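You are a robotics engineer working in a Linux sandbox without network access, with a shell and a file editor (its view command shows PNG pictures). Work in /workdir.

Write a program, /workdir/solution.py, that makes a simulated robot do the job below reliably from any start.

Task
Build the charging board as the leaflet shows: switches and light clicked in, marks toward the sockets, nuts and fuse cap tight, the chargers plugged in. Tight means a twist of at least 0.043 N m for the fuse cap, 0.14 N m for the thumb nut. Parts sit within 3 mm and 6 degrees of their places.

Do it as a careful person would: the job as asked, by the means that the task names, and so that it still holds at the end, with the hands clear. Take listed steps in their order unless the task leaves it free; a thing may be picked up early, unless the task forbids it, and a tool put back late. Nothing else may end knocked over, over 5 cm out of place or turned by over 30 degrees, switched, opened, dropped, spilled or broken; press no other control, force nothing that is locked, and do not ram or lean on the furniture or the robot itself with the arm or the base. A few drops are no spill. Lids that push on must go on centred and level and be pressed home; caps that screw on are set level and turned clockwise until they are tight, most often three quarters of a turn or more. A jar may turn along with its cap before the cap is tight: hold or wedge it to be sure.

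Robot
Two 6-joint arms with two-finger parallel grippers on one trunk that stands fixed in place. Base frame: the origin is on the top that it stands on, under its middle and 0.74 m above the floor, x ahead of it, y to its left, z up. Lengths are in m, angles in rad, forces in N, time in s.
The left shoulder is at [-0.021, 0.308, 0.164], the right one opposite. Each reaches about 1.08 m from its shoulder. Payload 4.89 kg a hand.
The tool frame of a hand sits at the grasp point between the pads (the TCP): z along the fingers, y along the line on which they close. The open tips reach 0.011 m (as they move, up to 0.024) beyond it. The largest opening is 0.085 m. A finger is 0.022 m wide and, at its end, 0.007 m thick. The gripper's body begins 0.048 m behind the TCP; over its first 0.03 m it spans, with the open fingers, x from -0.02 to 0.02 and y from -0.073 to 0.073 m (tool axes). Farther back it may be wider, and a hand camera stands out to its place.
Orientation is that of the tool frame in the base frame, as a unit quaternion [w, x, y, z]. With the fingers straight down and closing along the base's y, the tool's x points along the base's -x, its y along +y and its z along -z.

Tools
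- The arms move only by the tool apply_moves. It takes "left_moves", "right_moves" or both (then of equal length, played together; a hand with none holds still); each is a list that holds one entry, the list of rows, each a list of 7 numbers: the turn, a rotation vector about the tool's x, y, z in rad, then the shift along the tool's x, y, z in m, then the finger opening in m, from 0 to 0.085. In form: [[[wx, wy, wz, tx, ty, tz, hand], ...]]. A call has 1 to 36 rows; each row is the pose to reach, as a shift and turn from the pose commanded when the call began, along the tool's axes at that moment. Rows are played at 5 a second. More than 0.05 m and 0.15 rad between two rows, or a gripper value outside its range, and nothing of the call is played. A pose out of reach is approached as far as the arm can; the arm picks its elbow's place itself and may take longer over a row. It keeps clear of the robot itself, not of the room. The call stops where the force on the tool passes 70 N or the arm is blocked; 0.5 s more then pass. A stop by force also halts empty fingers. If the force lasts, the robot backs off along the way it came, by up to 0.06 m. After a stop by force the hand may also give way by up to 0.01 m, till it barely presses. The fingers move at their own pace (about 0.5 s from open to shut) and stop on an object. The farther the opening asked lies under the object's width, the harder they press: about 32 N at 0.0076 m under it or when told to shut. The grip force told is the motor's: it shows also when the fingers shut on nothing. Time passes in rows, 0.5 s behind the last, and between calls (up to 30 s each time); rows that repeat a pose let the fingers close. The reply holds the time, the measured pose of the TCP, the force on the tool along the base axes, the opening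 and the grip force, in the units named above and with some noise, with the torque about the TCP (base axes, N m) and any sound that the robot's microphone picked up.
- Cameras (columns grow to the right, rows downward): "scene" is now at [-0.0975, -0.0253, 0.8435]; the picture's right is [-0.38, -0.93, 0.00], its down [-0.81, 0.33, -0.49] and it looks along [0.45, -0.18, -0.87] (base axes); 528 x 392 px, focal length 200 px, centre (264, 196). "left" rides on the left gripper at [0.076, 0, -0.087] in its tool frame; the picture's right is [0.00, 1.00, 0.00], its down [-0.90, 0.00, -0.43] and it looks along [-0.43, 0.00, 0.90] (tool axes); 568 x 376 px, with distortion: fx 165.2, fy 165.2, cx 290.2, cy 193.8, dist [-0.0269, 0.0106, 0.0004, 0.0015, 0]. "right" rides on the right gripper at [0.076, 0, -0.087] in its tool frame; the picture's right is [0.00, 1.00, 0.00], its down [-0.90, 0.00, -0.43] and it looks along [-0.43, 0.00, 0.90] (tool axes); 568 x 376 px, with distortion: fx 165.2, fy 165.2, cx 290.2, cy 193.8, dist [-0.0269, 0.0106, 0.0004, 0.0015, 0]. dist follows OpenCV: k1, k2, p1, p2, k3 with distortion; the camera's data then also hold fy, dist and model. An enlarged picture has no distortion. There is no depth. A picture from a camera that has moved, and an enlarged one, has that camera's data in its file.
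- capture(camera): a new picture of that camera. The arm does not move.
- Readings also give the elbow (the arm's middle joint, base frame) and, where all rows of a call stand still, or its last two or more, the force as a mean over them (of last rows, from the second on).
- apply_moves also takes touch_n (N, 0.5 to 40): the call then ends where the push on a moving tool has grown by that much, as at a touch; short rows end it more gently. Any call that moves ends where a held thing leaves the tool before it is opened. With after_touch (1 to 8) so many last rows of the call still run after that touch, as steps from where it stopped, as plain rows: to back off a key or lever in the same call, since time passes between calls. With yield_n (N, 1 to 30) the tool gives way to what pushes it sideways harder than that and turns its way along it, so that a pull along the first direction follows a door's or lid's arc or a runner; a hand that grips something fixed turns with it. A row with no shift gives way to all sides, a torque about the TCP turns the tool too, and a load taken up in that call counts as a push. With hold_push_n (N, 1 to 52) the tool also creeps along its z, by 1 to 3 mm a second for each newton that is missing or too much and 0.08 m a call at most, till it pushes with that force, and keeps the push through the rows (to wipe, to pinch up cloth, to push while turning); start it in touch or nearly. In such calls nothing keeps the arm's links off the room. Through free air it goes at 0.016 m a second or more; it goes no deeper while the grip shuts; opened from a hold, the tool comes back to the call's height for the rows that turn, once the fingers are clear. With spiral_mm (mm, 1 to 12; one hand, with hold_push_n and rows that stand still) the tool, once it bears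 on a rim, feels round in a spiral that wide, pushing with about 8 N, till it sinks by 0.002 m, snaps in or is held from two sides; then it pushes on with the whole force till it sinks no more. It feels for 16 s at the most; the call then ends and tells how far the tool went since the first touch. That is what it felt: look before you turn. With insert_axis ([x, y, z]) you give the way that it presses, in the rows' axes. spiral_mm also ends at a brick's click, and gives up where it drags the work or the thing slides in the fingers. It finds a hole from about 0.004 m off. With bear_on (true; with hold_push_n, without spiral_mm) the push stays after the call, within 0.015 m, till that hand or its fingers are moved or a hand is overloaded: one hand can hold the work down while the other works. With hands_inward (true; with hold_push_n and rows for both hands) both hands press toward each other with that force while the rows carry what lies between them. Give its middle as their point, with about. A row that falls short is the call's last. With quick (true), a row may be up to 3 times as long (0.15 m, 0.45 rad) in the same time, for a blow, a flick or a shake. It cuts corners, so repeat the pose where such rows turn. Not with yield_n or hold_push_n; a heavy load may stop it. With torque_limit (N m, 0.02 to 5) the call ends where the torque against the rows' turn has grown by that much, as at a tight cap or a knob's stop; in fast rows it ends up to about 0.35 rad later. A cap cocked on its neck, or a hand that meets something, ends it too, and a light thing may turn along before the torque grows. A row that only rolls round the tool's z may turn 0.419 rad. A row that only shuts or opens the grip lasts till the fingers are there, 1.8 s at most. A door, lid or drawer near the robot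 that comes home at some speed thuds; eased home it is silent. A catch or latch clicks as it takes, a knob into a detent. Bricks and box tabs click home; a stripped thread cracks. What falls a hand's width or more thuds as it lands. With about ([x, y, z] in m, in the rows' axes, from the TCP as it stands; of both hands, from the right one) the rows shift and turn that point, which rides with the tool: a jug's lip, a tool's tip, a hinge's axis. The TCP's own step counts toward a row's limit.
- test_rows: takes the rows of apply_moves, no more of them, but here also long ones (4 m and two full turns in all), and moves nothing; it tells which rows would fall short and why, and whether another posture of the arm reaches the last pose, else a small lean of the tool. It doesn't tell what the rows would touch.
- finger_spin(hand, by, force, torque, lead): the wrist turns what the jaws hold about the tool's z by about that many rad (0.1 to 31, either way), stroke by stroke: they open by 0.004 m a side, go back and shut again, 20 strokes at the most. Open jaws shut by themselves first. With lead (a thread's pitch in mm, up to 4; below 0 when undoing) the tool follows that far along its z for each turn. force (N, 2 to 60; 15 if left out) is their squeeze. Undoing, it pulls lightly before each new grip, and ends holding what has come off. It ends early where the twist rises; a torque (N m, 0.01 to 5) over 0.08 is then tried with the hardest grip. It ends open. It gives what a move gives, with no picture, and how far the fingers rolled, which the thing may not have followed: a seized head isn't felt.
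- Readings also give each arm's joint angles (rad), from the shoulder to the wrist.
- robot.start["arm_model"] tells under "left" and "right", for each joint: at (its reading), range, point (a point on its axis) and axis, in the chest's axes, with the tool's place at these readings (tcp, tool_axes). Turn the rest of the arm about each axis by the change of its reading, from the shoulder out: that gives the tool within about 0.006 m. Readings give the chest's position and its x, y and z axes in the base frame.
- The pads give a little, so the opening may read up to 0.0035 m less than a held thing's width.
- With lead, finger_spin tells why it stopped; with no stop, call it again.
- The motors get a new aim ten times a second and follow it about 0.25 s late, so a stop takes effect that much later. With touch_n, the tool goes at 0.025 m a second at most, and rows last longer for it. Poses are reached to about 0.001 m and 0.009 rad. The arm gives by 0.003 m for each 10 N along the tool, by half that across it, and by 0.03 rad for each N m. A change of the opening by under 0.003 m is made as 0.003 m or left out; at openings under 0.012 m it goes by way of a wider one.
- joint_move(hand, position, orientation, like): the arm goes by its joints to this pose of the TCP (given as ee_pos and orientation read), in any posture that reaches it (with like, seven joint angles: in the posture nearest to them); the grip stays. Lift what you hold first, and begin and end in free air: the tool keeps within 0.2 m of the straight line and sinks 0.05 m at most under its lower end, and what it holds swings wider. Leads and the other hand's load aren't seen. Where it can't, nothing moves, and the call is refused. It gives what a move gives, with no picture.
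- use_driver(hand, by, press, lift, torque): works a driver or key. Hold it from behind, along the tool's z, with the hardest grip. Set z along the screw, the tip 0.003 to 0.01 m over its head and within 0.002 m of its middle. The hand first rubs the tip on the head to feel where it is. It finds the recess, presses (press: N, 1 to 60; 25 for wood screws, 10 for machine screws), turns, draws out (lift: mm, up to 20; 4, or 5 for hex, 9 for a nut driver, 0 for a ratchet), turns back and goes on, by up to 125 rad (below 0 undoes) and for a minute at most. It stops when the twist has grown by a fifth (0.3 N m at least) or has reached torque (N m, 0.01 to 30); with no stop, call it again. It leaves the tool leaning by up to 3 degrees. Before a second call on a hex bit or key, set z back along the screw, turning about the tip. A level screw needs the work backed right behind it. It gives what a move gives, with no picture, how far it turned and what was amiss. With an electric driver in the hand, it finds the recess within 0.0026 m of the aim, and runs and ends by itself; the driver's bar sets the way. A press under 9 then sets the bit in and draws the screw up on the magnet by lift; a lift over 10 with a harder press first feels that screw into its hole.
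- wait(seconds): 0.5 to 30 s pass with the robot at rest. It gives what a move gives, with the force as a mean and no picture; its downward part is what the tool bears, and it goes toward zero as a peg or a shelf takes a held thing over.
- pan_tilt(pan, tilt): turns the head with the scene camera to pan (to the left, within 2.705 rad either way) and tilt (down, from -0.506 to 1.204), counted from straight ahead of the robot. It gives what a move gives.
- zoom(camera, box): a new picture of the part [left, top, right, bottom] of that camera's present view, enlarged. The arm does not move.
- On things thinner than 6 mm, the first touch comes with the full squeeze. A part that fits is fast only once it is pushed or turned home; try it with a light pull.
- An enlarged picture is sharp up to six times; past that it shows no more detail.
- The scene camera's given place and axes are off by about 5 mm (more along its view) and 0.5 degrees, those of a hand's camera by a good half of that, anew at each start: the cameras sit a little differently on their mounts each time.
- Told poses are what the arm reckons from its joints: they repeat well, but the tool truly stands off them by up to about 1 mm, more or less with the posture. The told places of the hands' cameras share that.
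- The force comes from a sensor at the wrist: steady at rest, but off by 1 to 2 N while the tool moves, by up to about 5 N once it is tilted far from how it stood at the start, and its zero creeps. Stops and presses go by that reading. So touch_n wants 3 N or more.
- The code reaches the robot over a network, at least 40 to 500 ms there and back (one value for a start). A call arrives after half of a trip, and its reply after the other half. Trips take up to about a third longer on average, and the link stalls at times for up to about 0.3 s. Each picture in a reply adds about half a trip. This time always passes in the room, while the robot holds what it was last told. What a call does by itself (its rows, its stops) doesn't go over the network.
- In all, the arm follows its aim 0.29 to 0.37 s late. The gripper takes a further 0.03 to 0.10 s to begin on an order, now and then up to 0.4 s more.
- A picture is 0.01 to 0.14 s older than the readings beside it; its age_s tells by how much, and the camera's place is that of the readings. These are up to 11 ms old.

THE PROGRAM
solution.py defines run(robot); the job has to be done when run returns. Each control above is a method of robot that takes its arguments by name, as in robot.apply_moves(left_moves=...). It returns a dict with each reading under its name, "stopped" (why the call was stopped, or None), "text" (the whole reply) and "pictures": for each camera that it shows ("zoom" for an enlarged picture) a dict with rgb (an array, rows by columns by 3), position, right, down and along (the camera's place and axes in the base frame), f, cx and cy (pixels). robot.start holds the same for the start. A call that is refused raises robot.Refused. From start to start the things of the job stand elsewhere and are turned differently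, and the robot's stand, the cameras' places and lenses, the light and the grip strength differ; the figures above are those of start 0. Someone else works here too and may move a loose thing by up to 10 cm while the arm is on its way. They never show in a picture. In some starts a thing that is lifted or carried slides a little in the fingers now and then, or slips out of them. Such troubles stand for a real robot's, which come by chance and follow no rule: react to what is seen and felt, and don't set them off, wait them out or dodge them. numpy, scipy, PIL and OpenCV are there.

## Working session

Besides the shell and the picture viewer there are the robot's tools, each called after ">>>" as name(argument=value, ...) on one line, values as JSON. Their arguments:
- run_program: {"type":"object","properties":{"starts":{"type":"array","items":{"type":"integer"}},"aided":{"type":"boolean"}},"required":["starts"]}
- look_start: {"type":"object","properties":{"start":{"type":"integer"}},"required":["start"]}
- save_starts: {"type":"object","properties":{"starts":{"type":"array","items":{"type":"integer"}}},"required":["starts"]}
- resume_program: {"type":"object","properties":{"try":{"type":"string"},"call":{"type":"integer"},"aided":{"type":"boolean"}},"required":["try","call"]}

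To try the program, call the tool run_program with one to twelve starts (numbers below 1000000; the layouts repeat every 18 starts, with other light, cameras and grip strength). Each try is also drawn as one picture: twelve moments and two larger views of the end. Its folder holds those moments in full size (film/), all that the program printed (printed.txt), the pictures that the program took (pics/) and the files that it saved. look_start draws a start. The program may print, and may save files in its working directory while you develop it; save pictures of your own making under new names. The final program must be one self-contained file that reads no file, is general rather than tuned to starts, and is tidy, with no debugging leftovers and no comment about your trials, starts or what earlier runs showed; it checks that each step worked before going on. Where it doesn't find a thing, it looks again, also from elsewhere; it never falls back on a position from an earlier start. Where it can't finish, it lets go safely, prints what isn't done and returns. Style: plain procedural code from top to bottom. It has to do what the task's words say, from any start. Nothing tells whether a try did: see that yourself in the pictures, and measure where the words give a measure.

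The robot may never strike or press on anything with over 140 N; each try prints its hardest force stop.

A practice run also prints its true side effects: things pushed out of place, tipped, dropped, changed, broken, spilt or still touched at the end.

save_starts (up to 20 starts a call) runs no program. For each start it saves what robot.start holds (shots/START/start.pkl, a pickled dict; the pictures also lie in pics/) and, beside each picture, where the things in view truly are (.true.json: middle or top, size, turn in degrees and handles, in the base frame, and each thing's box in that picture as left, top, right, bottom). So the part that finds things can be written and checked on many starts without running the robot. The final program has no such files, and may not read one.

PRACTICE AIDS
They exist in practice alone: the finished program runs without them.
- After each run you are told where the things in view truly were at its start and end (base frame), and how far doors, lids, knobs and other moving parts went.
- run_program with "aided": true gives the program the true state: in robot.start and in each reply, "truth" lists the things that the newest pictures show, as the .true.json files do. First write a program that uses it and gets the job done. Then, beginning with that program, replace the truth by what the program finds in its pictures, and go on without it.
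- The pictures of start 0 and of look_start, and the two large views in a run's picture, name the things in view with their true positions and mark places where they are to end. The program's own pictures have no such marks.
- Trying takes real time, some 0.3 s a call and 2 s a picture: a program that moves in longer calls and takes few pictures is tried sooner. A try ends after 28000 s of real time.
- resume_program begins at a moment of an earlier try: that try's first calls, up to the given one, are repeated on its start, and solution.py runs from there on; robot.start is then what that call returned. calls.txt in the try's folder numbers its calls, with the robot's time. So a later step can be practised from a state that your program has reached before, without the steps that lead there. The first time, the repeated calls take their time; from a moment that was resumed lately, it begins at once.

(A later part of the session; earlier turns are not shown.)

```bash
cd /workdir && cat src/45_motion.py src/70_planning.py
```

```text
# ---------------------------------------------------------------- moving

CRUISE = 0.072
ROOM = 0.012


def note_reply(reply):
    """Keep the newest readings, and move what the hands hold along with them."""
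    state["reply"] = {**state["reply"], "stopped": None, **reply}
    for hand in HANDS:
        if hand + "_ee_pos" in reply:
            w, x, y, z = reply[hand + "_orientation"]
            note_tool(hand, pose(reply[hand + "_ee_pos"], Rotation.from_quat([x, y, z, w]).as_matrix()))
    return state["reply"]


def note_tool(hand, T):
    state["tool"][hand] = T
    if hand in state["held"]:
        state["held"][hand]["T"] = T @ state["held"][hand]["grip"]


def call(control, **arguments):
    return note_reply(getattr(state["robot"], control)(**arguments))


def tool(hand):
    return state["tool"][hand]


def posture(hand):
    return postures(hand, tool(hand))[0]


def gap(hand):
    """The measured opening of the fingers."""
    return float(np.clip(state["reply"][hand + "_opening"], 0, WIDEST))


def raised(T, height):
    return shift(0, 0, height) @ T


def line(A, B, step=0.02, swing=0.1):
    """Poses on the straight way from A to B."""
    change = np.concatenate([B[:3, 3] - A[:3, 3], turn_vector(B @ inverse(A))])
    count = int(max(np.linalg.norm(change[:3]) / step, np.linalg.norm(change[3:]) / swing)) + 1
    return [nudged(A, change * (k + 1) / count) for k in range(count)]


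def rows_to(hand, tools, swing):
    """Rows for as many of these poses as one call can take, with at most swing between them; turns run on past a half turn."""
    rows = [np.zeros(7)]
    for step in inverse(tool(hand)) @ np.array(tools[:36]):
        short = turn_vector(step)
        long = short * (1 - 2 * PI / max(np.linalg.norm(short), 1e-9))
        nearer = min((short, long), key=lambda vector: np.linalg.norm(vector - rows[-1][:3]))
        if len(rows) > 1 and np.linalg.norm(nearer - rows[-1][:3]) > swing:
            break
        rows.append(np.array([*nearer, *step[:3, 3], state["opening"][hand]]))
    return np.array(rows[1:])


def play(hand, tools, opening=None, **options):
    """Lead the tool through these poses; gives why it was stopped, or None."""
    if opening is not None:
        state["opening"][hand] = float(np.clip(opening, 0, WIDEST))
    stopped = None
    while len(tools) and not stopped:
        tools = line(tool(hand), tools[0], 0.047, 0.14) + tools[1:]
        rows = rows_to(hand, tools, 0.148)
        stopped = call("apply_moves", **{hand + "_moves": [rows.tolist()]}, **options)["stopped"]
        if not options and apart(tool(hand), tools[len(rows) - 1])[0] > 0.015:
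            stopped = stopped or "it fell short"
        tools = tools[len(rows):]
    return stopped


def accepted(hand, way, end=()):
    """Ask the robot whether it can lead the tool along a way and its end, and bar a posture that it turns down."""
    tools = way[::-len(way) // 26][::-1] + list(end)[::-max(len(end), 1) // 10][::-1]
    found = re.search(r"\(row (\d+)", call("test_rows", **{hand + "_moves": [rows_to(hand, tools, 0.8).tolist()]})["text"])
    if found:
        state["barred"][hand].append(postures(hand, tools[int(found[1]) - 1])[0])
    return not found


def set_fingers(hand, opening):
    """Open or shut the fingers where they stand."""
    play(hand, [tool(hand)], opening)


def stump(hand):
    """The part of an arm that cannot get out of the way, as capsules."""
    return arm(hand, np.zeros(6))[1][:1]


def transit_slack(hand, postures_, balls, boxes, beside):
    """Like slack, for postures on the way: these keep more room, and the hand stays above loose things."""
    tools = arm(hand, postures_)[0]
    lowest = (tools[:, 2, :3] @ balls[:, :3].T + tools[:, 2, 3:] - balls[:, 3]).min(1)
    return np.minimum(slack(hand, postures_, balls, boxes, beside, ROOM), (lowest - state["cruise"]) / 4)


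def between(a, b, step=0.05):
    """Postures on the straight way from a to b."""
    count = int(np.abs((b - a) * PACE).max() / step) + 1
    return a + (b - a) * np.arange(1, count + 1)[:, None] / count


def find_way(start, goal, room, spreads):
    """The corners of a short way between two postures on which room(postures) is not negative, or None.

    Near its ends the way may be as cramped as they are. Detours are sought as far out as spreads says,
    and with the arm drawn in.
    """
    def free(a, b):
        way = between(a, b)
        needed = np.min([min(room_, 0) * np.clip(1.5 - np.abs((way - end) * PACE).max(1) / 0.4, 0, 1.05)
                         for end, room_ in zip((start, goal), ends)], axis=0)
        return all(np.all(room(way[::-stride]) >= needed[::-stride]) for stride in (6, 1))

    ends = room(np.array([start, goal]))
    if ends[1] < -0.009:
        return None
    if free(start, goal):
        return [start, goal]
    random = np.random.default_rng(0)
    for spread in spreads:
        nodes = start + (goal - start) * np.clip(random.uniform(-0.3, 1.3, (400, 1)) + random.normal(0, 0.3 * spread, (400, 6)), 0, 1)
        nodes += random.normal(size=(400, 6)) * spread * (0.3, 0.15, 0, 0.3, 0.3, 0.5) * random.uniform(size=(400, 1))
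        nodes[::2, (1, 3, 4)] = random.normal((0.27, 0, PI / 2), (0.05, 0.2, 0.3), (200, 3))
        nodes[:, 2] += random.uniform(0, 0.15 + 0.15 * spread, 400)
        nodes = np.vstack([start, goal, nodes[room(nodes) > 0.005][:100]])
        costs = effort(nodes[:, None], nodes) + 0.2
        checked = set()
        for _ in range(250):
            lengths, before = dijkstra(costs, indices=0, return_predecessors=True)
            if np.isinf(lengths[1]):
                break
            way = [1]
            while way[0]:
                way.insert(0, before[way[0]])
            for leg in zip(way, way[1:]):
                if leg not in checked and not free(*nodes[list(leg)]):
                    costs[leg] = costs[leg[::-1]] = np.inf
                    break
                checked.add(leg)
            else:
                return list(nodes[way])
    return None


def way_rows(hand, corners):
    """Tool poses along a way, as far apart as rows may be, with a rest at each corner."""
    rows = []
    for a, b in zip(corners, corners[1:]):
        tools = arm(hand, np.vstack([a, between(a, b, 0.02)]))[0]
        steps = [max(np.array(apart(A, B)) / (0.044, 0.13)) for A, B in zip(tools, tools[1:])]
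        covered = np.concatenate([[0], np.cumsum(steps)])
        shares = np.interp(np.linspace(0, covered[-1], int(covered[-1]) + 2)[1:], covered, np.linspace(0, 1, len(covered)))
        leg = list(arm(hand, a + (b - a) * shares[:, None])[0])
        rows += leg + leg[-1:]
    return rows


def rise(hand, low, balls, room):
    """The lowest pose straight above low from which the hand can travel, but no higher than it keeps clear of the robot."""
    tops = [raised(low, height) for height in np.arange(0, 0.25, 0.01)]
    own = slack(hand, postures(hand, tops), balls, [], stump(other(hand)), -1.0)
    free = np.minimum.accumulate(own) > min(own[0], 0) - 0.003
    return tops[np.argmax(np.minimum(room(postures(hand, tops)), 0.0005)[free])]


def perches(hand):
    """Postures in which an idle arm can wait, the nearest first."""
    now = posture(hand)
    grid = np.array([(heading, reach, height, 0, PI / 2, np.clip(now[5], -2.8, 2.8)) for heading in np.arange(-2.8, 1.21, 0.2)
                     for reach in (0.25, 0.4, 0.55, 0.7) for height in (0.35, 0.5)])
    grid = grid[slack(hand, grid, hand_balls(WIDEST), boxes_of(state["things"]), whole_arm(other(hand), posture(other(hand))), 0.03) > 0]
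    return grid[np.argsort(effort(grid, now))]


def make_room(hand, tools):
    """Move this arm, if need be, out of the way of the other one, which is to pass through these poses."""
    swept = link_balls(whole_arm(other(hand), postures(other(hand), tools))).reshape(1, -1, 4)
    if capsule_gaps(swept, whole_arm(hand, posture(hand))[1:])[0] > 0.035:
        return True
    choices = perches(hand)
    gaps = capsule_gaps(swept, whole_arm(hand, choices)[1:])
    order = np.argsort(effort(choices, posture(hand)) + 80 * np.maximum(0.1 - gaps, 0))
    return perch(hand, choices[order[gaps[order] > 0.025]])


def back_off(hand):
    """Draw an arm away from the other one's side."""
    choices = perches(hand)
    away = arm(hand, choices)[0][:, 1, 3] * -MIRROR[hand][1]
    perch(hand, choices[np.argsort(effort(choices, posture(hand)) + 30 * np.maximum(0.35 - away, 0))])


def route(hand, goal, beside, spreads=(0.3, 1.0, 2.0)):
    """Tool poses from here straight up and across, to the lowest pose over goal that is fit for travel; or None."""
    load = state["held"].get(hand)
    balls = np.vstack([hand_balls(gap(hand)), load_balls(load["kind"], load["grip"])]) if load else hand_balls(max(gap(hand), state["opening"][hand]))
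    boxes = boxes_of(all_but(load))

    def room(postures_):
        return transit_slack(hand, postures_, balls, boxes, beside)

    here = tool(hand)
    first, last = rise(hand, here, balls, room), rise(hand, goal, balls, room)
    corners = find_way(*postures(hand, [first, last]), room, spreads)
    if corners is None:
        return None
    up = line(here, first) + [first] if apart(here, first)[0] > 0.002 else []
    return up + way_rows(hand, corners)


def follow(hand, tools, opening=None):
    stopped = play(hand, tools, opening)
    distance, angle = apart(tool(hand), tools[-1])
    if stopped or distance > 0.01 or angle > 0.06:
        raise RuntimeError(f"the {hand} arm did not arrive: {stopped or 'it fell short'}")


def perch(hand, goals):
    """Move an idle arm to one of the first of these postures, round the other arm as it stands; tells whether there was a way."""
    beside = whole_arm(other(hand), posture(other(hand)))
    for spreads, count in (((), 2), ((0.5,), 2), ((), 15), ((1.0, 2.0), 2)):
        for goal in arm(hand, goals[:count])[0]:
            tools = route(hand, goal, beside, spreads)
            if tools and accepted(hand, tools):
                follow(hand, tools)
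                return True
    return False


def get_over(hand, goal, least=0.0):
    """Bring the tool over goal, at least so high; the other arm makes room for that, and for the way down.

    Tells whether there was a way; if not, the goal is barred.
    """
    for _ in range(4):
        tools = route(hand, raised(goal, least), stump(other(hand)))
        down = line(tools[-1], goal, 0.015) if tools else []
        if not tools or any(effort(postures(hand, down), barred).min() < 0.05 for barred in state["barred"][hand]):
            break
        if not make_room(other(hand), tools + down):
            back_off(hand)
        elif accepted(hand, tools, down):
            state["busy"] = hand
            follow(hand, tools)
            return True
    state["barred"][hand].append(postures(hand, goal)[0])
    return False


def travel(hand, goal):
    if not get_over(hand, goal):
        raise RuntimeError(f"the {hand} arm finds no way")


def descent(hand, goal):
    """Poses that go level till over goal, and then down to it."""
    over = raised(goal, max(tool(hand)[2, 3] - goal[2, 3], 0))
    return line(tool(hand), over) + line(over, goal) + [goal]


def lower(hand, goal, touch=5.0):
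    """Go gently down to goal or to a touch; gives how far above it the tool ended."""
    play(hand, descent(hand, goal), touch_n=touch)
    return tool(hand)[2, 3] - goal[2, 3]


def lift(hand, height):
    follow(hand, line(tool(hand), raised(tool(hand), height)))


# ---------------------------------------------------------------- choosing grips
# A move tells the hand, the grip (the thing's pose in the tool frame), the width pinched, the opening before that,
# the tool's pose for picking, and the pose (relative to the carrier, if any) in which the thing is to end.

# What the fingers pinch to shift a thing (mm): its widths along x and y, and from where to where along its z.
BODY = {"socket": (50, 50, 1, 18), "main switch": (34, 38, 1, 29), "small switch": (22, 38, 1, 29),
        "pilot light": (13.7, 13.7, 1, 31), "thumb nut": (22, 22, 7, 17), "fuse": (5.5, 5.5, 0, 25),
        "fuse cap": (24, 24, 1, 17), "white charger": (42, 44, 4, 30), "black charger": (42, 44, 4, 30)}
# What they pinch to fit it: the widths along x and y, and where the finger tips may end, the best place first.
HEAD = {"socket": (44.1, 44.1, [(0, 0, 20.5)]), "main switch": (34, 38, [(0, 0, 21)]), "small switch": (22, 38, [(0, 0, 21)]),
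        "pilot light": (0, 13.7, [(0, 0, 22)]), "cover": (0, 12, [(0, -4.5, 10.6), (25, -4.5, 10.6)]),
        "thumb nut": (0, 22, [(0, 0, 10.5)]), "fuse": (0, 5.5, [(0, 0, 12)]), "fuse cap": (0, 24, [(0, 0, 7)]),
        **dict.fromkeys(CHARGERS, (42, 44, [(0, 0, 12), (0, 0, 18)]))}
# What is screwed on: its pitch (mm), how far the hand follows it each turn (mm), and the twist (N m) that it gets.
THREADS = {"thumb nut": (1.0, 0.5, 0.2), "fuse cap": (2.0, 2.0, 0.07)}
RELEASE = 0.005
FINGER_ROOM = 0.002


def grip_on(across, toward, tip, width):
    """The grip whose fingers close along across, point toward, and end at tip, all in the thing's frame."""
    return inverse(pose(tip - toward * tip_reach(width), np.column_stack([np.cross(across, toward), across, toward])))


def same_poses(kind, T):
    """The poses in which a thing cannot be told from how it is; a round one that lies gets a level y axis."""
    if kind not in ROUND:
        return [T]
    if abs(T[2, 2]) > 0.7:
        return [T @ spin(EZ, k * PI / 6) for k in range(12)]
    return [T @ spin(EZ, np.arctan2(T[2, 1], T[2, 0]))]


def hand_room(hand, tools, opening, boxes, wary=0.006):
    """The slack of the hand at each of these poses, and on its way straight down to them."""
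    tools, gaps = np.array(tools), np.ones(len(tools))
    for height in (0, 0.04, 0.09):
        left = gaps > 0
        stances = postures(hand, raised(tools[left], height))
        gaps[left] = np.minimum(gaps[left], slack(hand, stances, hand_balls(opening), boxes, stump(other(hand)), FINGER_ROOM, wary))
    return gaps


def discomfort(gaps):
    """What it costs to have only so much slack."""
    return 1000 * np.maximum(0.003 - gaps, 0)


def picks(thing, hand, grip, width, T):
    """The ways in which a hand can take a thing with this grip."""
    tools = np.array([start @ inverse(grip) for start in T])
    boxes = boxes_of(state["things"] if "real" not in thing else all_but(thing["real"]))
    for play_, penalty in ((0.016, 0), (0.009, 2)):
        gaps = hand_room(hand, tools, width + play_, boxes, 0.0)
        if gaps.max() > 0:
            return [{"hand": hand, "grip": grip, "width": width, "opening": width + play_, "pick": pick,
                     "cost": penalty + discomfort(room) + 0.7 * effort(posture(hand), stance) + 3 * (hand != state["busy"])}
                    for pick, stance, room in zip(tools, postures(hand, tools), gaps) if room > 0]
    return []


def seatings(kind, seat, leans):
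    """The hands, grips and seats with which such a thing can be fitted from above, the fingers leaning by one of these angles."""
    *widths, tips = HEAD[kind]
    seats, boxes = np.array(same_poses(kind, seat)), boxes_of(all_but(*loose(kind)))
    results = []
    for hand, lean in product(HANDS, leans):
        for across, width in zip((EX, EY, -EX, -EY), MM * np.array(widths * 2)):
            for tip in tips if width and (kind not in ROUND or across[1] > 0) else ():
                grip = grip_on(across, turn(across * lean) @ -EZ, MM * np.array(tip) + 0.01 * abs(lean) * EZ, width)
                tools = board()["T"] @ seats @ inverse(grip)
                gaps = hand_room(hand, tools, width + RELEASE, boxes)
                if gaps.max() > 0:
                    results.append((hand, grip, width, seats[gaps > 0], postures(hand, tools[gaps > 0]), discomfort(gaps[gaps > 0])))
                    break
    return results


def final_move(thing, ways):
    """The best move that takes a thing from where it stands to its seat, or None."""
    moves = []
    for hand, grip, width, seats, stances, costs in ways if thing["T"][2, 2] > (0.8 if thing.get("askew") else 0.95) else ():
        for move in picks(thing, hand, grip, width, same_poses(thing["kind"], thing["T"])):
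            total = costs + effort(stances, postures(hand, move["pick"])) + 0.5 * np.abs(stances[:, 5]) + 8 * stances[:, 1]
            moves.append(dict(move, final=True, carrier=board(), target=seats[total.argmin()], cost=move["cost"] + total.min()))
    return min(moves, key=lambda move: move["cost"], default=None)


def pinch_point(kind, across, toward, ups, depth):
    """Where the finger tips best end on a thing, and the share of it that they cover.

    The thing rests with each of ups upward, and the fingers keep within depth of its top.
    Fingers that lean only to get at it keep to their own side of it.
    """
    wide_x, wide_y, low, high = np.array(BODY[kind]) * MM
    side, half = np.cross(across, EZ), 0.0 if kind in ROUND else (wide_y if across[0] else wide_x) / 2 - 0.002
    face = grid(np.linspace(-half, half, 9), np.linspace(low, high, 15)).reshape(-1, 2) @ [side, EZ]
    tips = grid(np.arange(-0.025, 0.0251, MM), np.arange(low - 0.01, high + 0.01, MM)).reshape(-1, 2) @ [side, EZ]
    edge = np.cross(across, toward)
    for up in ups:
        floor = max((MODELS[kind]["points"][0] @ up).min(), (MODELS[kind]["hull"] @ up).max() - depth)
        tips = tips[tips @ up - 0.011 * abs(edge @ up) > floor + FINGER_ROOM + 0.0006]
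    if not len(tips):
        return None, 0.0
    offsets = face - tips[:, None]
    covered = (np.abs(offsets @ edge) < 0.0105) & (offsets @ toward < -0.0005) & (offsets @ toward > -0.026)
    centres = covered @ face / np.maximum(covered.sum(1), 1)[:, None]
    wanted = face.mean(0) - 0.025 * (toward - ups[0] * (ups[0] @ toward)) * (ups[0] @ ups[1] > 0.5)
    merit = covered.mean(1) - 5 * np.linalg.norm(centres - wanted, axis=1) - np.abs((centres - tips) @ edge)
    return tips[merit.argmax()], covered[merit.argmax()].mean()


def resting_places(thing, rest):
    """Free places where a thing can be set down, turned as rest is: the carrier, if any, and the poses relative to it."""
    kind, real = thing["kind"], thing.get("real", thing)
    turned = np.array([spin(EZ, k * PI / 8) @ rest for k in range(16)])
    if kind in CHARGERS and rest[2, 2] > 0.9:
        if not of_kind("rack"):
            return None, np.zeros((0, 4, 4))
        pins = np.vstack(MODELS[kind]["points"][-3:]) @ turned[:, 1, :3].T
        turned[:, 1, 3] = -(pins.max(0) + pins.min(0)) / 2
        carrier, spots = of_kind("rack")[0], np.array([(x, 0, RACK_TOP) for x in np.arange(-0.1, 0.101, 0.02)])
        world, needed = carry(carrier["T"], spots), 0.008
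    else:
        turned = np.array([rested(kind, T) for T in turned])
        carrier, spots, needed = None, table_spots(0.04, 0.07), 0.025
        world = spots
    balls = np.column_stack([world + 0.015 * EZ, np.full(len(world), MODELS[kind]["radius"] * 0.85)])
    free = box_gaps(balls[:, None], boxes_of(all_but(real, carrier)) + MAST) > needed
    for point in state["taken"]:
        free &= np.linalg.norm((world - point)[:, :2], axis=1) > 0.05
    return carrier, np.array([pose(spot_) @ T for spot_ in spots[free] for T in turned]).reshape(-1, 4, 4)


def pinches(kind, up, upright):
    """The grips that shift a thing which has this side up: with each its width, how the thing will then lie, and a cost."""
    for across, width in zip((EX, EY, -EX, -EY), MM * np.array(BODY[kind][:2] * 2)):
        if abs(across @ up) > 0.72 or (kind in ROUND and up[2] > 0.7 and across[1] <= 0):
            continue
        for then in (EZ,) if upright else (EZ, np.cross(across, EZ), np.cross(EZ, across)):
            if then @ up > 0.5:
                styles = [(0, 1), (0.5, 1), (-0.5, 1), (0.8, 1), (-0.8, 1), (0, 0.012), (0, 0.009)]
            else:
                styles = [(lean, 1) for lean in (0, 0.13, -0.13, 0.26, -0.26) if then @ up > -0.5]
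            for lean, depth in styles:
                toward = turn(across * lean) @ -(up + then)
                toward -= across * (across @ toward)
                toward /= np.linalg.norm(toward)
                tip, cover = pinch_point(kind, across, toward, (up, then), depth)
                if cover > 0.14:
                    rest = pose(rotation=np.array([np.cross(across, then), across, then]))
                    cost = 2 * abs(lean) + 4 * abs(across @ up) - (30 if kind == "thumb nut" else 6) * cover
                    yield grip_on(across, toward, tip, width), width, rest, cost


def shifting_moves(thing, goal, upright):
    """Moves that set a thing down elsewhere, if so asked only upright, the best first."""
    starts, boxes = same_poses(thing["kind"], thing["T"]), boxes_of(all_but(thing.get("real", thing)))
    moves = []
    for (grip, width, rest, cost), hand in product(pinches(thing["kind"], starts[0][2, :3], upright), HANDS):
        for move in sorted(picks(thing, hand, grip, width, starts), key=lambda move: move["cost"])[:1]:
            carrier, targets = resting_places(thing, rest)
            tools = (carrier["T"] if carrier else np.eye(4)) @ targets @ inverse(grip)
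            stances = postures(hand, tools)
            to_foot = np.hypot(tools[:, 0, 3] - FOOT[0], np.abs(tools[:, 1, 3]) + FOOT[1])
            to_mast = np.hypot(np.maximum(tools[:, 0, 3], 0), tools[:, 1, 3])
            costs = (move["cost"] + cost + effort(stances, postures(hand, move["pick"]))
                     + 5 * np.linalg.norm(tools[:, :2, 3] - goal[:2, 3], axis=1) + 60 * np.maximum(0.28 - np.minimum(to_foot, to_mast + 0.08), 0))
            order = np.argsort(costs)
            order = order[arm(hand, stances[order])[2]]
            order = order[spread_out(len(order), 150, 10)]
            moves += [dict(move, final=False, carrier=carrier, target=targets[k], cost=costs[k] + discomfort(room))
                      for k, room in zip(order, hand_room(hand, tools[order], width + 0.012, boxes)) if room > 0]
    return sorted(moves, key=lambda move: move["cost"])


def spread_out(length, count, dense):
    """About so many places in a list of this length, the first ones close together."""
    return np.unique(np.geomspace(dense, length + dense, count, endpoint=False).astype(int) - dense)[:length]


def end_pose(move):
    return move["carrier"]["T"] @ move["target"] if move["carrier"] else move["target"]


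def plan(thing, seat):
    """The first move of the shortest way to bring a thing to its seat on the board, or None."""
    def first_move(thing_, stops):
        if not stops:
            return final_move(thing_, ways)
        moves = shifting_moves(thing_, board()["T"] @ seat, stops == 1)
        for k in spread_out(len(moves), 30 if stops == 1 else 6, 1):
            if first_move({"kind": kind, "T": end_pose(moves[k]), "real": thing}, stops - 1):
                return moves[k]
        return None

    kind, ways = thing["kind"], []
    for leans in [(0,)] + [(0.15, -0.15), (0.3, -0.3)] * (kind not in THREADS and kind != "cover"):
        if not ways or (kind == "fuse" and "on" in thing):
            ways = seatings(kind, seat, leans)
            move = final_move(thing, ways)
            if move:
                return move
    return (first_move(thing, 1) or first_move(thing, 2)) if ways and kind in BODY else None
```

```bash
cd /workdir && cat src/75_handling.py src/80_fitting.py src/90_run.py
```

```text
# ---------------------------------------------------------------- taking and setting down

NUDGE = 0.055


def look_at(thing, move):
    """Bring a hand over a thing, for this move if there is one, and see how the thing lies; gives the hand, if it got there."""
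    hand, goal = (move["hand"], move["pick"]) if move else best_view(middle_of(thing), 0.13)
    if hand not in state["adjusted"]:
        adjust_camera(hand)
    state["opening"][hand] = max(move["opening"], 0.045) if move else WIDEST
    if not get_over(hand, goal, 0.03 if move else 0):
        return None
    picture = inspect(hand, thing.get("on", thing))
    if not picture or ("on" in thing and support(picture, thing, state["things"]) < 0.5):
        missed = thing if picture else thing.get("on", thing)
        state["gone"].append(missed)
        lose(missed)
        find_missing(wide_view(hand), 6)
        raise RuntimeError(f"the {thing['kind']} is not where it was seen")
    return hand


def nudge(thing):
    """Push a thing that no grip reaches toward free room, with shut fingers."""
    middle, others, body = middle_of(thing), boxes_of(all_but(thing)), load_balls(thing["kind"], thing["T"])
    pushes = []
    for way, hand in product(drum(0, 0, (2000, 0))[::2], HANDS):
        gaps = box_gaps(np.array([body + (*way * k, 0) for k in np.linspace(0, NUDGE, 5)]), others + MAST, 0.08)
        if gaps[1:].min() > min(gaps[0] - 0.0005, 0.004) and inside_table(middle + NUDGE * way) > 0.06:
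            behind = middle * (1, 1, 0) + way * (((outline(thing) - middle) @ way).min() - 0.022) + (outline(thing)[:, 2].min() + 0.009) * EZ
            starts = pointing(behind, tip_reach(0), (0, 0.45))
            room = hand_room(hand, starts, 0, boxes_of(state["things"]), 0.0)
            for T, room_ in zip(starts[room > 0], room[room > 0]):
                stroke = line(T, pose(way * (NUDGE + 0.012)) @ T)
                stances = postures(hand, stroke)
                room_ = min(room_, slack(hand, stances, hand_balls(0), others, stump(other(hand)), FINGER_ROOM).min())
                if room_ > 0:
                    cost = 3 * discomfort(room_) + 0.3 * effort(stances[0], posture(hand)) - 200 * gaps[-1] + 20 * T[2, 2]
                    pushes.append((cost + 10 * (hand not in state["adjusted"]), hand, T, stroke, way))
    if not pushes:
        raise RuntimeError(f"no grip is free on the {thing['kind']}")
    _, hand, start, stroke, way = min(pushes, key=lambda push: push[0])
    state["opening"][hand] = 0.0
    if get_over(hand, start):
        if lower(hand, start) < 0.003:
            play(hand, stroke, touch_n=8.0)
            place(thing, pose(way * max((tool(hand) - start)[:3, 3] @ way - 0.012, 0)) @ thing["T"])
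            play(hand, line(tool(hand), pose(-0.006 * way) @ tool(hand)))
        lift(hand, 0.04)


def get_ready(thing, move, seat):
    """Bring a hand right over a thing, with a fresh look at it; gives the move for which it is then ready."""
    for looks in range(10):
        hand = look_at(thing, move)
        move = plan(thing, seat)
        if hand and (not move or looks == 6):
            nudge(thing)
            move = plan(thing, seat)
        elif move and move["hand"] == hand:
            distance, angle = apart(tool(hand), raised(move["pick"], tool(hand)[2, 3] - move["pick"][2, 3]))
            if distance < 0.02 and angle < 0.3:
                if accepted(hand, descent(hand, move["pick"])):
                    return move
                move = plan(thing, seat)
    raise RuntimeError(f"no hand gets at the {thing['kind']}")


def take_up(thing, move):
    """Grip the thing under the hand."""
    hand = move["hand"]
    state["opening"][hand] = move["opening"]
    if lower(hand, move["pick"]) > 0.003:
        lift(hand, 0.04)
        raise RuntimeError(f"something is in the way at the {thing['kind']}")
    set_fingers(hand, 0)
    if not -0.004 < gap(hand) - move["width"] < 0.002:
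        set_fingers(hand, move["opening"])
        lift(hand, 0.04)
        raise RuntimeError(f"the fingers missed the {thing['kind']}")
    grip = move["grip"].copy()
    grip[::2, 3] = (inverse(tool(hand)) @ move["pick"] @ grip)[::2, 3]
    if thing.pop("on", None):
        state["gone"].append(dict(thing))
    thing.update(grip=grip, T=tool(hand) @ grip, move=move)
    state["held"][hand] = thing
    freedom = in_hand(hand, 0.003, 0.1) if thing.get("askew") else in_hand(hand, 0.0001, 0.004)
    fit([take(hand, outline(thing, 0.015))], [(thing, freedom)], 0.002, all_but(thing))


def still_held(hand):
    return gap(hand) > 0.6 * state["held"][hand]["move"]["width"]


def let_go(hand, play_):
    """Open the fingers by so much and draw them up off the thing."""
    thing = state["held"].pop(hand)
    set_fingers(hand, max(thing["move"]["width"], gap(hand)) + play_)
    play(hand, line(tool(hand), raised(tool(hand), 0.045)))


def in_hand(hand, slide, swing):
    """The freedom of a held thing, which may have slid and swung between the pads; the fuse shows too little of that."""
    freedom = np.diag([max(slide, 0.002), 0.001, slide, 0.003, swing, 0.005]) @ np.kron(np.eye(2), tool(hand)[:3, :3].T)
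    return freedom[1:2] if state["held"][hand]["kind"] == "fuse" else freedom


def sight(hand, move):
    """Look at the held thing and at what it goes onto, and note how both truly lie; tells whether the first sits as it should."""
    thing, carrier = state["held"][hand], move["carrier"]
    picture = take(hand, np.vstack([outline(thing, 0.015), outline(dict(thing, T=end_pose(move)), 0.035)]))
    if not still_held(hand):
        raise RuntimeError(f"the {thing['kind']} has slipped out")
    before, others = thing["T"], all_but(thing)
    fit([picture], [(thing, in_hand(hand, 0.0001, 0.004))], 0.002, others)
    unslid, borne_out = thing["T"], support(picture, thing, others)
    if thing["kind"] != "fuse" and (apart(before, unslid)[0] > 0.001 or borne_out < 0.6):
        place(thing, before)
        place(thing, scan(picture, thing, in_hand(hand, 0.012, 0.35)[::2], 0.001, others))
        fit([picture], [(thing, in_hand(hand, 0.003, 0.1))], 0.002, others)
        if support(picture, thing, others) < borne_out + 0.05:
            place(thing, unslid)
    if carrier and not follow_up(picture, carrier, 0.004):
        if carrier is not board():
            lose(carrier)
        raise RuntimeError(f"the {carrier['kind']} is not where it was seen")
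    return support(picture, thing, others) > 0.6 and apart(thing["grip"], move["grip"])[1] < 0.17


def aim(move):
    """The tool's pose with which the held thing is where it is to end."""
    return end_pose(move) @ inverse(state["held"][move["hand"]]["grip"])


def set_down(move):
    """Carry the held thing to its resting place and leave it there; if it has swung in the fingers, it may touch early."""
    hand = move["hand"]
    travel(hand, aim(move))
    early = 0.014 if sight(hand, move) else 0.045
    goal = raised(aim(move), -0.002)
    if lower(hand, goal, 3.0) > 0.005 and ("blocked" in state["reply"]["text"] or lower(hand, goal, 3.0) > early):
        state["taken"].append(end_pose(move)[:3, 3])
        raise RuntimeError("the resting place is taken")
    thing = state["held"][hand]
    let_go(hand, 0.012)
    place(thing, end_pose(move))
    thing["askew"] = False


def put_back(hand):
    """Leave what a hand holds where it was taken from, or else on what lies under it."""
    thing = state["held"][hand]
    spot_ = thing["move"]["pick"]
    try:
        if still_held(hand):
            travel(hand, spot_)
    except RuntimeError:
        spot_ = raised(tool(hand), -tool(hand)[2, 3])
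    if still_held(hand):
        lower(hand, raised(spot_, -0.002), 3.0)
    if not still_held(hand):
        thing["fell"] = True
        lose(thing)
    let_go(hand, 0.012)


# ---------------------------------------------------------------- fitting parts to the board

# For each part: how high over its seat it is clear of the board (mm), how high it stands once it has entered (mm),
# and the push (N) that takes it home.
FITS = {"socket": (18, 0, 8), "main switch": (18, 13.5, 25), "small switch": (18, 13.5, 25), "pilot light": (18, 13, 22),
        "cover": (11, 0, 0), "thumb nut": (10, 5.8, 4), "fuse": (9, 0, 0), "fuse cap": (13, 4.5, 4),
        **dict.fromkeys(CHARGERS, (22, 12.5, 30))}
CLICKING = ("main switch", "small switch", "pilot light") + CHARGERS
# The fingers have no room at the seats of these, which slide the last bit by themselves.
SLIDES = {"cover": 0.007, "fuse": 0.008}


def height_left(move):
    """How far the held thing stands above its seat."""
    return tool(move["hand"])[2, 3] - aim(move)[2, 3]


def press(move, force, **options):
    """Push the held thing straight down, and note if it clicks."""
    hand = move["hand"]
    play(hand, [tool(hand)] * 10, hold_push_n=force, insert_axis=(-tool(hand)[2, :3]).tolist(), **options)
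    move["clicked"] = "snap" in state["reply"]["text"] or move.get("clicked", False)


def enter(move, clear, entered):
    """Line the held thing up over its seat and feel it in."""
    hand = move["hand"]
    travel(hand, raised(aim(move), clear + 0.01))
    sight(hand, move)
    for spiral in (3, 4, 5):
        lower(hand, raised(aim(move), clear + 0.003))
        sight(hand, move)
        if apart(state["held"][hand]["grip"], move["grip"])[1] > 0.17:
            raise RuntimeError("it has swung in the fingers")
        lower(hand, raised(aim(move), -0.003), 4.0)
        if entered + 0.002 < height_left(move) < clear + 0.003:
            press(move, 8, spiral_mm=spiral)
        if height_left(move) < entered + 0.002 and still_held(hand):
            return
        play(hand, line(tool(hand), raised(tool(hand), max(clear + 0.004 - height_left(move), 0.004))))
    raise RuntimeError("it does not go in")


def tighten(move, entered, pitch, lead, torque):
    """Screw the held thing down, the fingers centred on its thread; tells whether it came tight at the thread's end."""
    hand, home = move["hand"], end_pose(move) @ inverse(move["grip"])
    for _ in range(6):
        upright = turn(np.cross(EZ, tool(hand)[:3, 2])) @ tool(hand)[:3, :3]
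        centred = pose(home[:3, 3] + max(entered - lead * MM * move.get("turns", 0), 0) * EZ, upright)
        distance, angle = apart(tool(hand), centred)
        if distance > 0.001 or angle > 0.025:
            set_fingers(hand, move["width"] + 0.01)
            play(hand, [centred] * 2)
        reply = call("finger_spin", hand=hand, by=12.0, force=20.0, torque=torque, lead=lead)
        state["opening"][hand] = gap(hand)
        move["turns"] = move.get("turns", 0) + float(re.search(r"rolled: (-?[\d.]+)", reply["text"])[1]) / (2 * PI)
        if reply["stopped"]:
            return "rose to the torque" in reply["text"] and move["turns"] * pitch * MM > 0.6 * entered
    return False


def standing_proud(hand, thing, seat):
    """Look at a part on the board: how far its highest point is over its place, or None if it is not seen there."""
    base = board()
    play(hand, line(tool(hand), raised(tool(hand), 0.01)) * 3, 0.06)
    place(thing, base["T"] @ seat)
    picture = take(hand, outline(thing, 0.03))
    follow_up(picture, base, 0.002)
    place(thing, base["T"] @ seat)
    trial = dict(thing, T=scan(picture, thing, np.array([[0, 0, 0.016, 0, 0, 0]]), 0.0005, all_but(thing)))
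    tilt = min(0.01, 0.0004 / MODELS[thing["kind"]]["radius"])
    fit([picture], [(trial, np.diag([0.0003, 0.0003, 0.005, tilt, tilt, tilt]))], 0.002, all_but(thing))
    if support(picture, trial, all_but(thing)) < 0.5:
        return None
    return (outline(trial) - outline(thing))[:, 2].max()


def grip_again(thing, move, height):
    """Take hold of a part that stands this high over its seat."""
    hand = move["hand"]
    state["opening"][hand] = move["width"] + RELEASE
    lower(hand, raised(end_pose(move) @ inverse(move["grip"]), height))
    set_fingers(hand, 0)
    thing["grip"], state["held"][hand] = move["grip"], thing


def fit_in(move):
    """Bring the held thing to its seat and push or screw it home; tells whether it is felt, heard or seen to be there."""
    hand = move["hand"]
    thing = state["held"][hand]
    kind = thing["kind"]
    clear, entered, force = np.array(FITS[kind]) * (MM, MM, 1)
    enter(move, clear, entered)
    felt = False
    for harder in (1, 1.3, 1.6):
        if force:
            press(move, force * harder)
        left = max(height_left(move), 0)
        felt |= tighten(move, entered, *THREADS[kind]) if kind in THREADS else move["clicked"] if kind in CLICKING else left < 0.002
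        let_go(hand, RELEASE)
        proud = standing_proud(hand, thing, raised(move["target"], -SLIDES.get(kind, 0)))
        seen = proud is not None and proud < 0.0018 + 0.018 * MODELS[kind]["radius"]
        if felt and (seen or proud is None) or not force or harder == 1.6:
            break
        grip_again(thing, move, left if proud is None else max(proud, 0))
    thing["on"] = board()
    return felt or (seen and kind not in THREADS)


# ---------------------------------------------------------------- the job

# The leaflet's steps: each part and where the hand leaves it on the base (mm).
STEPS = [("socket", (x, 33, 18)) for x in COLUMNS] + [("main switch", (-112, -37, 18))]
STEPS += [("small switch", (x, -37, 18)) for x in COLUMNS] + [("pilot light", (-157, -45, 18)), ("cover", (0, 0, 43))]
STEPS += [("thumb nut", (x, y, 44)) for x, y in STUDS] + [("fuse", (*HOLDER, 40)), ("fuse cap", (*HOLDER, 45))]
STEPS += [(kind, (x, 33, 48)) for kind, x in zip(CHARGERS + CHARGERS[::-1], COLUMNS)]


def attempt(action, *arguments):
    """What the action gives; or None if it runs into trouble, and the hands are then emptied."""
    try:
        return action(*arguments)
    except (RuntimeError, state["robot"].Refused) as trouble:
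        print(f"  trouble: {trouble}")
        for hand in list(state["held"]):
            put_back(hand)
        return None


def choose(kind, seat):
    """The loose thing of this kind to take next, and its first move if one is free; one that lies on the board goes first."""
    things = [thing for thing in loose(kind) if outline(thing)[:, 2].min() > 0.012] or loose(kind)
    things.sort(key=lambda thing: thing.get("tries", 0) + np.linalg.norm(thing["T"][:3, 3] - board()["T"][:3, 3]))
    for thing in things:
        move = plan(thing, seat)
        if move:
            return thing, move
    return things[0], None


def bring_home(kind, seat):
    """Find such a part, turn it upright if need be, and fit it; tells whether it is in its seat."""
    if kind in CHARGERS:
        search("rack")
    if not search(kind):
        return False
    thing, move = choose(kind, seat)
    thing["tries"] = thing.get("tries", 0) + 1
    for _ in range(4):
        move = get_ready(thing, move, seat)
        take_up(thing, move)
        if move["final"]:
            return fit_in(move)
        set_down(move)
        move = plan(thing, seat)
    raise RuntimeError(f"the {kind} does not come upright")


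def do_step(kind, seat):
    """Fit one part, looking over the table anew if that keeps going wrong; tells whether it worked."""
    print(f"{kind} at {seat[:2]} mm")
    for tries in range(10):
        if tries % 3 == 0:
            state["barred"] = {hand: [] for hand in HANDS}
        if tries % 3 == 2:
            attempt(survey)
        outcome = attempt(bring_home, kind, shift(*MM * np.array(seat)))
        if outcome is not None:
            return outcome
    return False


def run(robot):
    begin(robot)
    left = list(STEPS)
    if search("base"):
        while left and do_step(*left[0]):
            left.pop(0)
    for hand in HANDS:
        attempt(back_off, hand)
    print("not done: " + ", ".join(kind for kind, _ in left) if left else "the board is built")
```

```bash
cd /workdir && cat src/60_survey.py src/65_looking.py
```

```text
# ---------------------------------------------------------------- the table, seen from above

def find_table(picture):
    """Note the outline of the grey top that the robot stands on, and the wall where there is one."""
    ground = np.stack(np.meshgrid(np.arange(-0.8, 1.4, 0.005), np.arange(-1.3, 1.3, 0.005), 0.0), axis=-1)[:, :, 0]
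    pixels = project(picture, ground)
    seen = pixels_at(picture["robot"], pixels) > 8.9
    colours = pixels_at(cv2.GaussianBlur(picture["rgb"].astype(np.float32), (0, 0), 1.2), pixels)
    near = seen & (np.linalg.norm(ground, axis=2) < 0.25)
    light, warmth, green = np.moveaxis(tones(colours, np.median(colours[near], axis=0)), -1, 0)
    even = cv2.morphologyEx(light, cv2.MORPH_GRADIENT, np.ones((5, 5))) < 0.15
    grey = even & seen & (np.abs(warmth) < 0.05) & (np.abs(green) < 0.04) & (np.abs(light) < 0.6)
    grey = cv2.morphologyEx(grey.astype(np.uint8), cv2.MORPH_OPEN, np.ones((7, 7)))
    _, patches, sizes, _ = cv2.connectedComponentsWithStats(grey)
    top = ground[(grey > 0) & (sizes[patches, cv2.CC_STAT_AREA] > 400)]
    wall = ground[even & seen & (green > 0.09) & (np.linalg.norm(ground, axis=2) < 1.4)]
    if len(wall) > 2000:
        angles, distances = np.radians(np.arange(0, 360, 0.5)), np.arange(0, 1.5, 0.004)
        wrong = [np.searchsorted(np.sort(wall[::5] @ n), distances) - np.searchsorted(np.sort(top[::5] @ n), distances)
                 for n in np.stack([np.cos(angles), np.sin(angles), 0 * angles], axis=1)]
        i, j = np.unravel_index(cv2.GaussianBlur(np.array(wrong, float), (0, 0), 2).argmin(), np.shape(wrong))
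        state["room"] = [(spin(EZ, angles[i]) @ shift(distances[j] + 0.5, 0, 0), np.array([0.5, 3, 3]), 0.0)]
        top = top[top @ turn(EZ * angles[i])[:, 0] < distances[j]]
    middle, size, angle = cv2.minAreaRect(top[:, :2].astype(np.float32))
    state["table"] = (shift(*middle, 0) @ spin(EZ, np.radians(angle)), np.array(size) / 2)


def inside_table(points):
    """How far each point lies inside that part of the table which the arms reach."""
    frame, half = state["table"]
    return np.minimum(np.min(half - np.abs(carry(inverse(frame), points)[..., :2]), axis=-1),
                      0.95 - np.hypot(points[..., 0] - FOOT[0], np.abs(points[..., 1]) + FOOT[1]))


def table_spots(step, margin):
    """Points all over the table."""
    spots = np.stack(np.meshgrid(np.arange(-0.3, 1.1, step), np.arange(-1.2, 1.2, step), 0.0), axis=-1).reshape(-1, 3)
    return spots[inside_table(spots) > margin]


def clear_view(eye):
    """Move the arms to where they hide least of the table from the scene camera."""
    spots = table_spots(0.04, 0.02)
    ways = (spots - eye) / np.linalg.norm(spots - eye, axis=1, keepdims=True)
    worth = np.exp(-np.sum((spots - spots.mean(0)) ** 2, axis=1) / 0.3)
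    for hand in HANDS:
        choices = perches(hand)
        balls = link_balls(whole_arm(hand, choices)) - (*eye, 0)
        hidden = np.sum(balls[..., :3] ** 2, axis=2)[..., None] - (balls[..., :3] @ ways.T) ** 2 < (balls[..., 3:] + 0.01) ** 2
        costs = hidden.any(1) @ worth + 0.15 * effort(choices, posture(hand)) ** 2
        perch(hand, choices[np.argsort(costs)])


def overview(times=3):
    """The whole table in one fine picture, pieced together from enlarged views of the scene camera."""
    middle = table_spots(0.05, 0).mean(0) - state["eye"]["scene"]
    call("pan_tilt", pan=float(np.arctan2(middle[1], middle[0])), tilt=1.2)
    clear_view(state["eye"]["scene"])
    raw = call("capture", camera="scene")["pictures"]["scene"]
    wide = prepare("scene", raw)
    find_table(wide)
    size = np.array(raw["rgb"].shape[1::-1])
    spots = table_spots(0.02, 0)
    pixels = np.clip(project(wide, np.vstack([spots, spots + 0.05 * EZ])), 0, size)
    coarse = cv2.resize(raw["rgb"], None, fx=times, fy=times, interpolation=cv2.INTER_CUBIC).astype(np.float32)
    fine, tile = coarse.copy(), size // times
    for top in np.arange(pixels[:, 1].min(), pixels[:, 1].max(), tile[1] - 2):
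        band = pixels[(pixels[:, 1] >= top) & (pixels[:, 1] <= top + tile[1]), 0]
        for left in np.arange(band.min(), band.max(), tile[0] - 2):
            corner = np.minimum((left, top), size - tile).astype(int)
            part = call("zoom", camera="scene", box=[*corner.tolist(), *(corner + tile).tolist()])["pictures"]["zoom"]
            scale = times * raw["f"] / part["f"]
            warp = np.array([[scale, 0, times * raw["cx"] - scale * part["cx"]], [0, scale, times * raw["cy"] - scale * part["cy"]]])
            warp[:, 2] += (scale - 1) / 2
            patch_ = cv2.warpAffine(np.dstack([part["rgb"], np.ones(part["rgb"].shape[:2])]).astype(np.float32), warp, tuple(size * times))
            covered = patch_[..., 3] > 0.999
            fine[covered] = patch_[covered, :3] * np.median((coarse[covered] + 1) / (patch_[covered, :3] + 1), axis=0)
    return prepare("scene", dict(raw, rgb=fine, f=times * raw["f"], cx=times * raw["cx"], cy=times * raw["cy"]))


def find_missing(picture, tries):
    """Add what a wide picture shows of the things that are not known yet."""
    for kind in LARGE:
        picture.pop("tones", None)
        discover(picture, [kind], 3)
    picture.pop("tones", None)
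    discover(picture, [kind for kind in COUNTS if kind not in LARGE + ("fuse",)], tries)
    for stand in of_kind("stand")[:not of_kind("fuse")]:
        fuse = {"kind": "fuse", "T": raised(stand["T"], 0.004), "on": stand}
        if not refuted(fuse) if picture["camera"] == "scene" else support(picture, fuse, state["things"]) > 0.7:
            state["things"].append(fuse)
    discover(picture, ["fuse"], 4)


def update_from(picture):
    """Bring the list of things up to date with the picture of the whole table."""
    for base in of_kind("base"):
        follow_up(picture, base, 0.003, 0.12, 0.6)
    for thing in list(state["things"]):
        if "on" not in thing and thing["kind"] not in ("leaflet", "base") and in_view(picture, thing) > 0.5:
            trial = dict(thing)
            fit([picture], [(trial, flat())], 0.003, all_but(thing))
            if support(picture, trial, all_but(thing)) < 0.5:
                forget(thing)
    find_missing(picture, 14)


def hidden(points):
    """Which of these points the last overview did not show."""
    return pixels_at(state["overview"]["robot"], project(state["overview"], points)[None])[0] < 8.9


def survey():
    """Look over the whole table with the scene camera; while something is missing, hidden spots count as taken."""
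    state["overview"] = overview()
    update_from(state["overview"])
    state["cruise"] = CRUISE if of_kind("leaflet") else 0.3
    spots = table_spots(0.04, 0.07)
    state["taken"] = list(spots[hidden(spots)]) if len(state["things"]) < sum(COUNTS.values()) else []


def begin(robot):
    state.update(robot=robot, reply={}, tool={}, eye={}, mount={}, things=[], held={}, room=[], cruise=0.3, adjusted=[], busy=None,
                 barred={hand: [] for hand in HANDS}, lost=[], astray=set(), gone=[], taken=[])
    note_reply(robot.start)
    for camera, raw in robot.start["pictures"].items():
        state["mount"][camera] = np.eye(4)
        state["eye"][camera] = raw["position"] if camera == "scene" else inverse(tool(camera)) @ told_view(raw)
    state["opening"] = {hand: gap(hand) for hand in HANDS}
    find_table(prepare("scene", robot.start["pictures"]["scene"]))


# ---------------------------------------------------------------- looking closely

DOWN = spin(EY, PI)


def board():
    return of_kind("base")[0]


def pointing(point, distance, leans):
    """Tool poses that point down at a place from this distance, leaning by these angles."""
    turns = np.arange(12) * PI / 6
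    return np.array([pose(point) @ spin(EZ, a) @ spin(EY, lean) @ DOWN @ spin(EZ, b) @ shift(0, 0, -distance)
                     for lean in leans for a in turns for b in (turns[::3] if lean else [0])])


def viewpoints(hand, point, distance, leans):
    """Those of them at which a hand can stand freely, and their postures."""
    tools = pointing(point, distance, leans)
    gaps = transit_slack(hand, postures(hand, tools), hand_balls(WIDEST), boxes_of(state["things"]), stump(other(hand)))
    return tools[gaps > 0.001], postures(hand, tools[gaps > 0.001])


def reconcile(pictures, top):
    """Shift the board, and the camera on its mount, till the pictures agree on where the board is."""
    camera, terms, offsets = pictures[0]["camera"], [np.diag([0.01, 0.01, 0.3, 0.3, 0.3])], [np.zeros(5)]
    for picture in pictures:
        T = view(picture)
        ray = middle_of(top) - T[:3, 3]
        terms.append(np.hstack([np.eye(2), np.outer(ray[:2] / ray[2], T[2, :3]) - T[:2, :3]]))
        offsets.append((scan(picture, top, flat(0.04, 0.03), 0.003, parts_on(top)) - top["T"])[:2, 3])
    change = np.linalg.lstsq(np.vstack(terms), np.concatenate(offsets), rcond=None)[0]
    place(top, shift(*change[:2], 0) @ top["T"])
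    state["mount"][camera] = state["mount"][camera] @ pose(change[2:])
    for error in (0.012, 0.008, 0.004):
        fit(pictures, [(top, flat())], error, state["things"], mount=0.003)


def adjust_camera(hand):
    """Find how a hand's camera truly sits on its mount, from several views of the board."""
    top, pictures, taken = board(), [], []
    for x, lean in ((-0.12, 0.0), (0.12, 0.45), (0.0, 0.45), (-0.12, 0.45)):
        tools, stances = viewpoints(hand, carry(top["T"], (x, 0, 0.02)), 0.16, (lean, 0.6))
        if len(tools):
            novelty = [min([apart(T, before)[1] for before in taken] + [1.6]) for T in tools]
            taken.append(tools[np.argmin(effort(stances, posture(hand)) - 3 * np.array(novelty) - 3 * (-tools[:, 2, 2] > 0.85))])
            travel(hand, taken[-1])
            pictures.append(take(hand, outline(top, 0.02)))
    if len(pictures) < 2:
        raise RuntimeError(f"the {hand} hand cannot look at the board")
    before = top["T"]
    reconcile(pictures, top)
    if min(support(picture, top, state["things"]) for picture in pictures) < 0.7:
        place(top, before)
        state["mount"][hand] = np.eye(4)
        raise RuntimeError("the views of the board do not agree")
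    state["adjusted"].append(hand)
    if len(state["adjusted"]) == 1 and apart(top["T"], before)[0] < 0.025:
        adjust_scene(top["T"] @ inverse(before))


def adjust_scene(change):
    """Set the scene camera right, and all that it showed, now that the base has been shifted to its true place."""
    picture, base = state["overview"], board()
    state["mount"]["scene"] = inverse(picture["told"]) @ change @ view(picture)
    rest = [thing for thing in all_but(base) if "on" not in thing]
    for thing in rest:
        place(thing, change @ thing["T"])
    fit([picture], [(base, flat(0, 0))] + [(thing, flat()) for thing in rest if thing["kind"] != "leaflet"], 0.003, state["things"], mount=0.003)


def wide_view(hand):
    return take(hand, carry(tool(hand) @ state["eye"][hand], [(-1, -1, 0.1), (1, 1, 0.1)]))


def follow_up(picture, thing, error, slide=0.03, swing=0.15):
    """Fit a large thing to a picture, from error off or else from slide and swing off; tells whether the picture bears it out."""
    before = thing["T"]
    for far in (False, True):
        if far:
            error = max(error, slide / 20)
            place(thing, scan(picture, thing, flat(slide, swing), error / 2, state["things"]))
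        fit([picture], [(thing, flat())], error, state["things"])
        if support(picture, thing, state["things"]) > 0.5 + 0.1 * far:
            return True
        place(thing, before)
    return False


def inspect(hand, thing):
    """Look at a loose thing from where the hand is, and note how it truly lies; gives the picture, or None if it is not there."""
    picture = take(hand, outline(thing, 0.04))
    others = all_but(thing, *parts_on(thing))
    for neighbour in others:
        if "on" not in neighbour and neighbour["kind"] != "leaflet" and in_view(picture, neighbour) > 0.4:
            before = neighbour["T"]
            fit([picture], [(neighbour, flat(0.003, 0.03))], 0.003, state["things"])
            if support(picture, neighbour, state["things"]) < 0.75:
                place(neighbour, before)
    likely = [thing, dict(thing, T=scan(picture, thing, flat(0.012, 0.15), 0.002, others))]
    found = identify(picture, project(picture, middle_of(thing)), [thing["kind"]], 0.02, others, likely)
    if found:
        place(thing, found["T"])
        thing["askew"] = found.get("askew")
    return found and picture


def loose(kind):
    """The known things of a kind that are not on the board."""
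    return [thing for thing in of_kind(kind) if thing.get("on", thing)["kind"] != "base" or kind == "base"]


def best_view(point, distance, unlike=()):
    """The hand that is best placed to look at a place, and its pose for that, which is to differ from the poses unlike."""
    views = [(effort(stance, posture(hand)) + 5 * T[2, 2] + 10 * (hand not in state["adjusted"])
              - 5 * min([apart(T, before)[1] for before in unlike] + [1.5]), hand, T)
             for hand in HANDS for T, stance in zip(*viewpoints(hand, point, distance, (0, 0.5)))]
    if not views:
        raise RuntimeError("no hand gets a view of the place")
    return min(views, key=lambda choice: choice[0])[1:]


def go_and_look(point, unlike=()):
    """Bring a hand's camera over a place, and note what is new there; gives the hand."""
    hand, goal = best_view(point, 0.16, unlike)
    if of_kind("base") and hand not in state["adjusted"]:
        attempt(adjust_camera, hand)
    state["opening"][hand] = WIDEST
    travel(hand, goal)
    find_missing(wide_view(hand), 6)
    return hand


def comb(hand, kind, point):
    """Look in an enlarged picture for a missing part near a point; on the board it stands out too little for a wide one."""
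    if missing(kind) and kind in BODY:
        picture = take(hand, point + 0.11 * np.array([EX, -EX, EY, -EY]))
        found = identify(picture, project(picture, point), [kind], 0.065, state["things"])
        state["things"] += [found] if found else []


def retrace(thing):
    """Look for a thing where it was lost, from several sides; and, if it was lost there, all over the board."""
    kind, point, taken = thing["kind"], middle_of(thing) * (1, 1, 0) + 0.03 * EZ, []
    points = [point] * (3 if thing.get("fell") else 1)
    for base in of_kind("base") if thing.get("fell") else ():
        if np.all(np.abs(carry(inverse(base["T"]), point)[:2]) < (0.25, 0.14)):
            points += list(carry(base["T"], [(x, 0, 0.05) for x in (-0.11, 0, 0.11)]))
    for point in points:
        if missing(kind):
            hand = go_and_look(point * (1, 1, 0), taken[-2:])
            taken.append(tool(hand))
            comb(hand, kind, point)


def lose(thing):
    """Strike a thing off the list, and keep in mind where to look for it."""
    state["lost"].append(thing)
    if thing["kind"] in FITS:
        state["astray"].add(thing["kind"])
    forget(thing)


def search(kind):
    """Look for all that was lost where it was lost; and if no loose thing of this kind is known, over the whole table,
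    then closely from place to place. Tells whether one is known."""
    while state["lost"]:
        attempt(retrace, state["lost"].pop())
    for _ in range(2):
        if not loose(kind):
            attempt(survey)
    if not loose(kind) and "overview" in state:
        spots = table_spots(0.16, 0.05)
        middle = np.mean([thing["T"][:3, 3] for thing in state["things"]] or spots, axis=0)
        for point in spots[np.argsort(np.linalg.norm(spots - middle, axis=1) - 0.25 * hidden(spots))][:24]:
            if not loose(kind):
                attempt(go_and_look, point)
    return bool(loose(kind))
```

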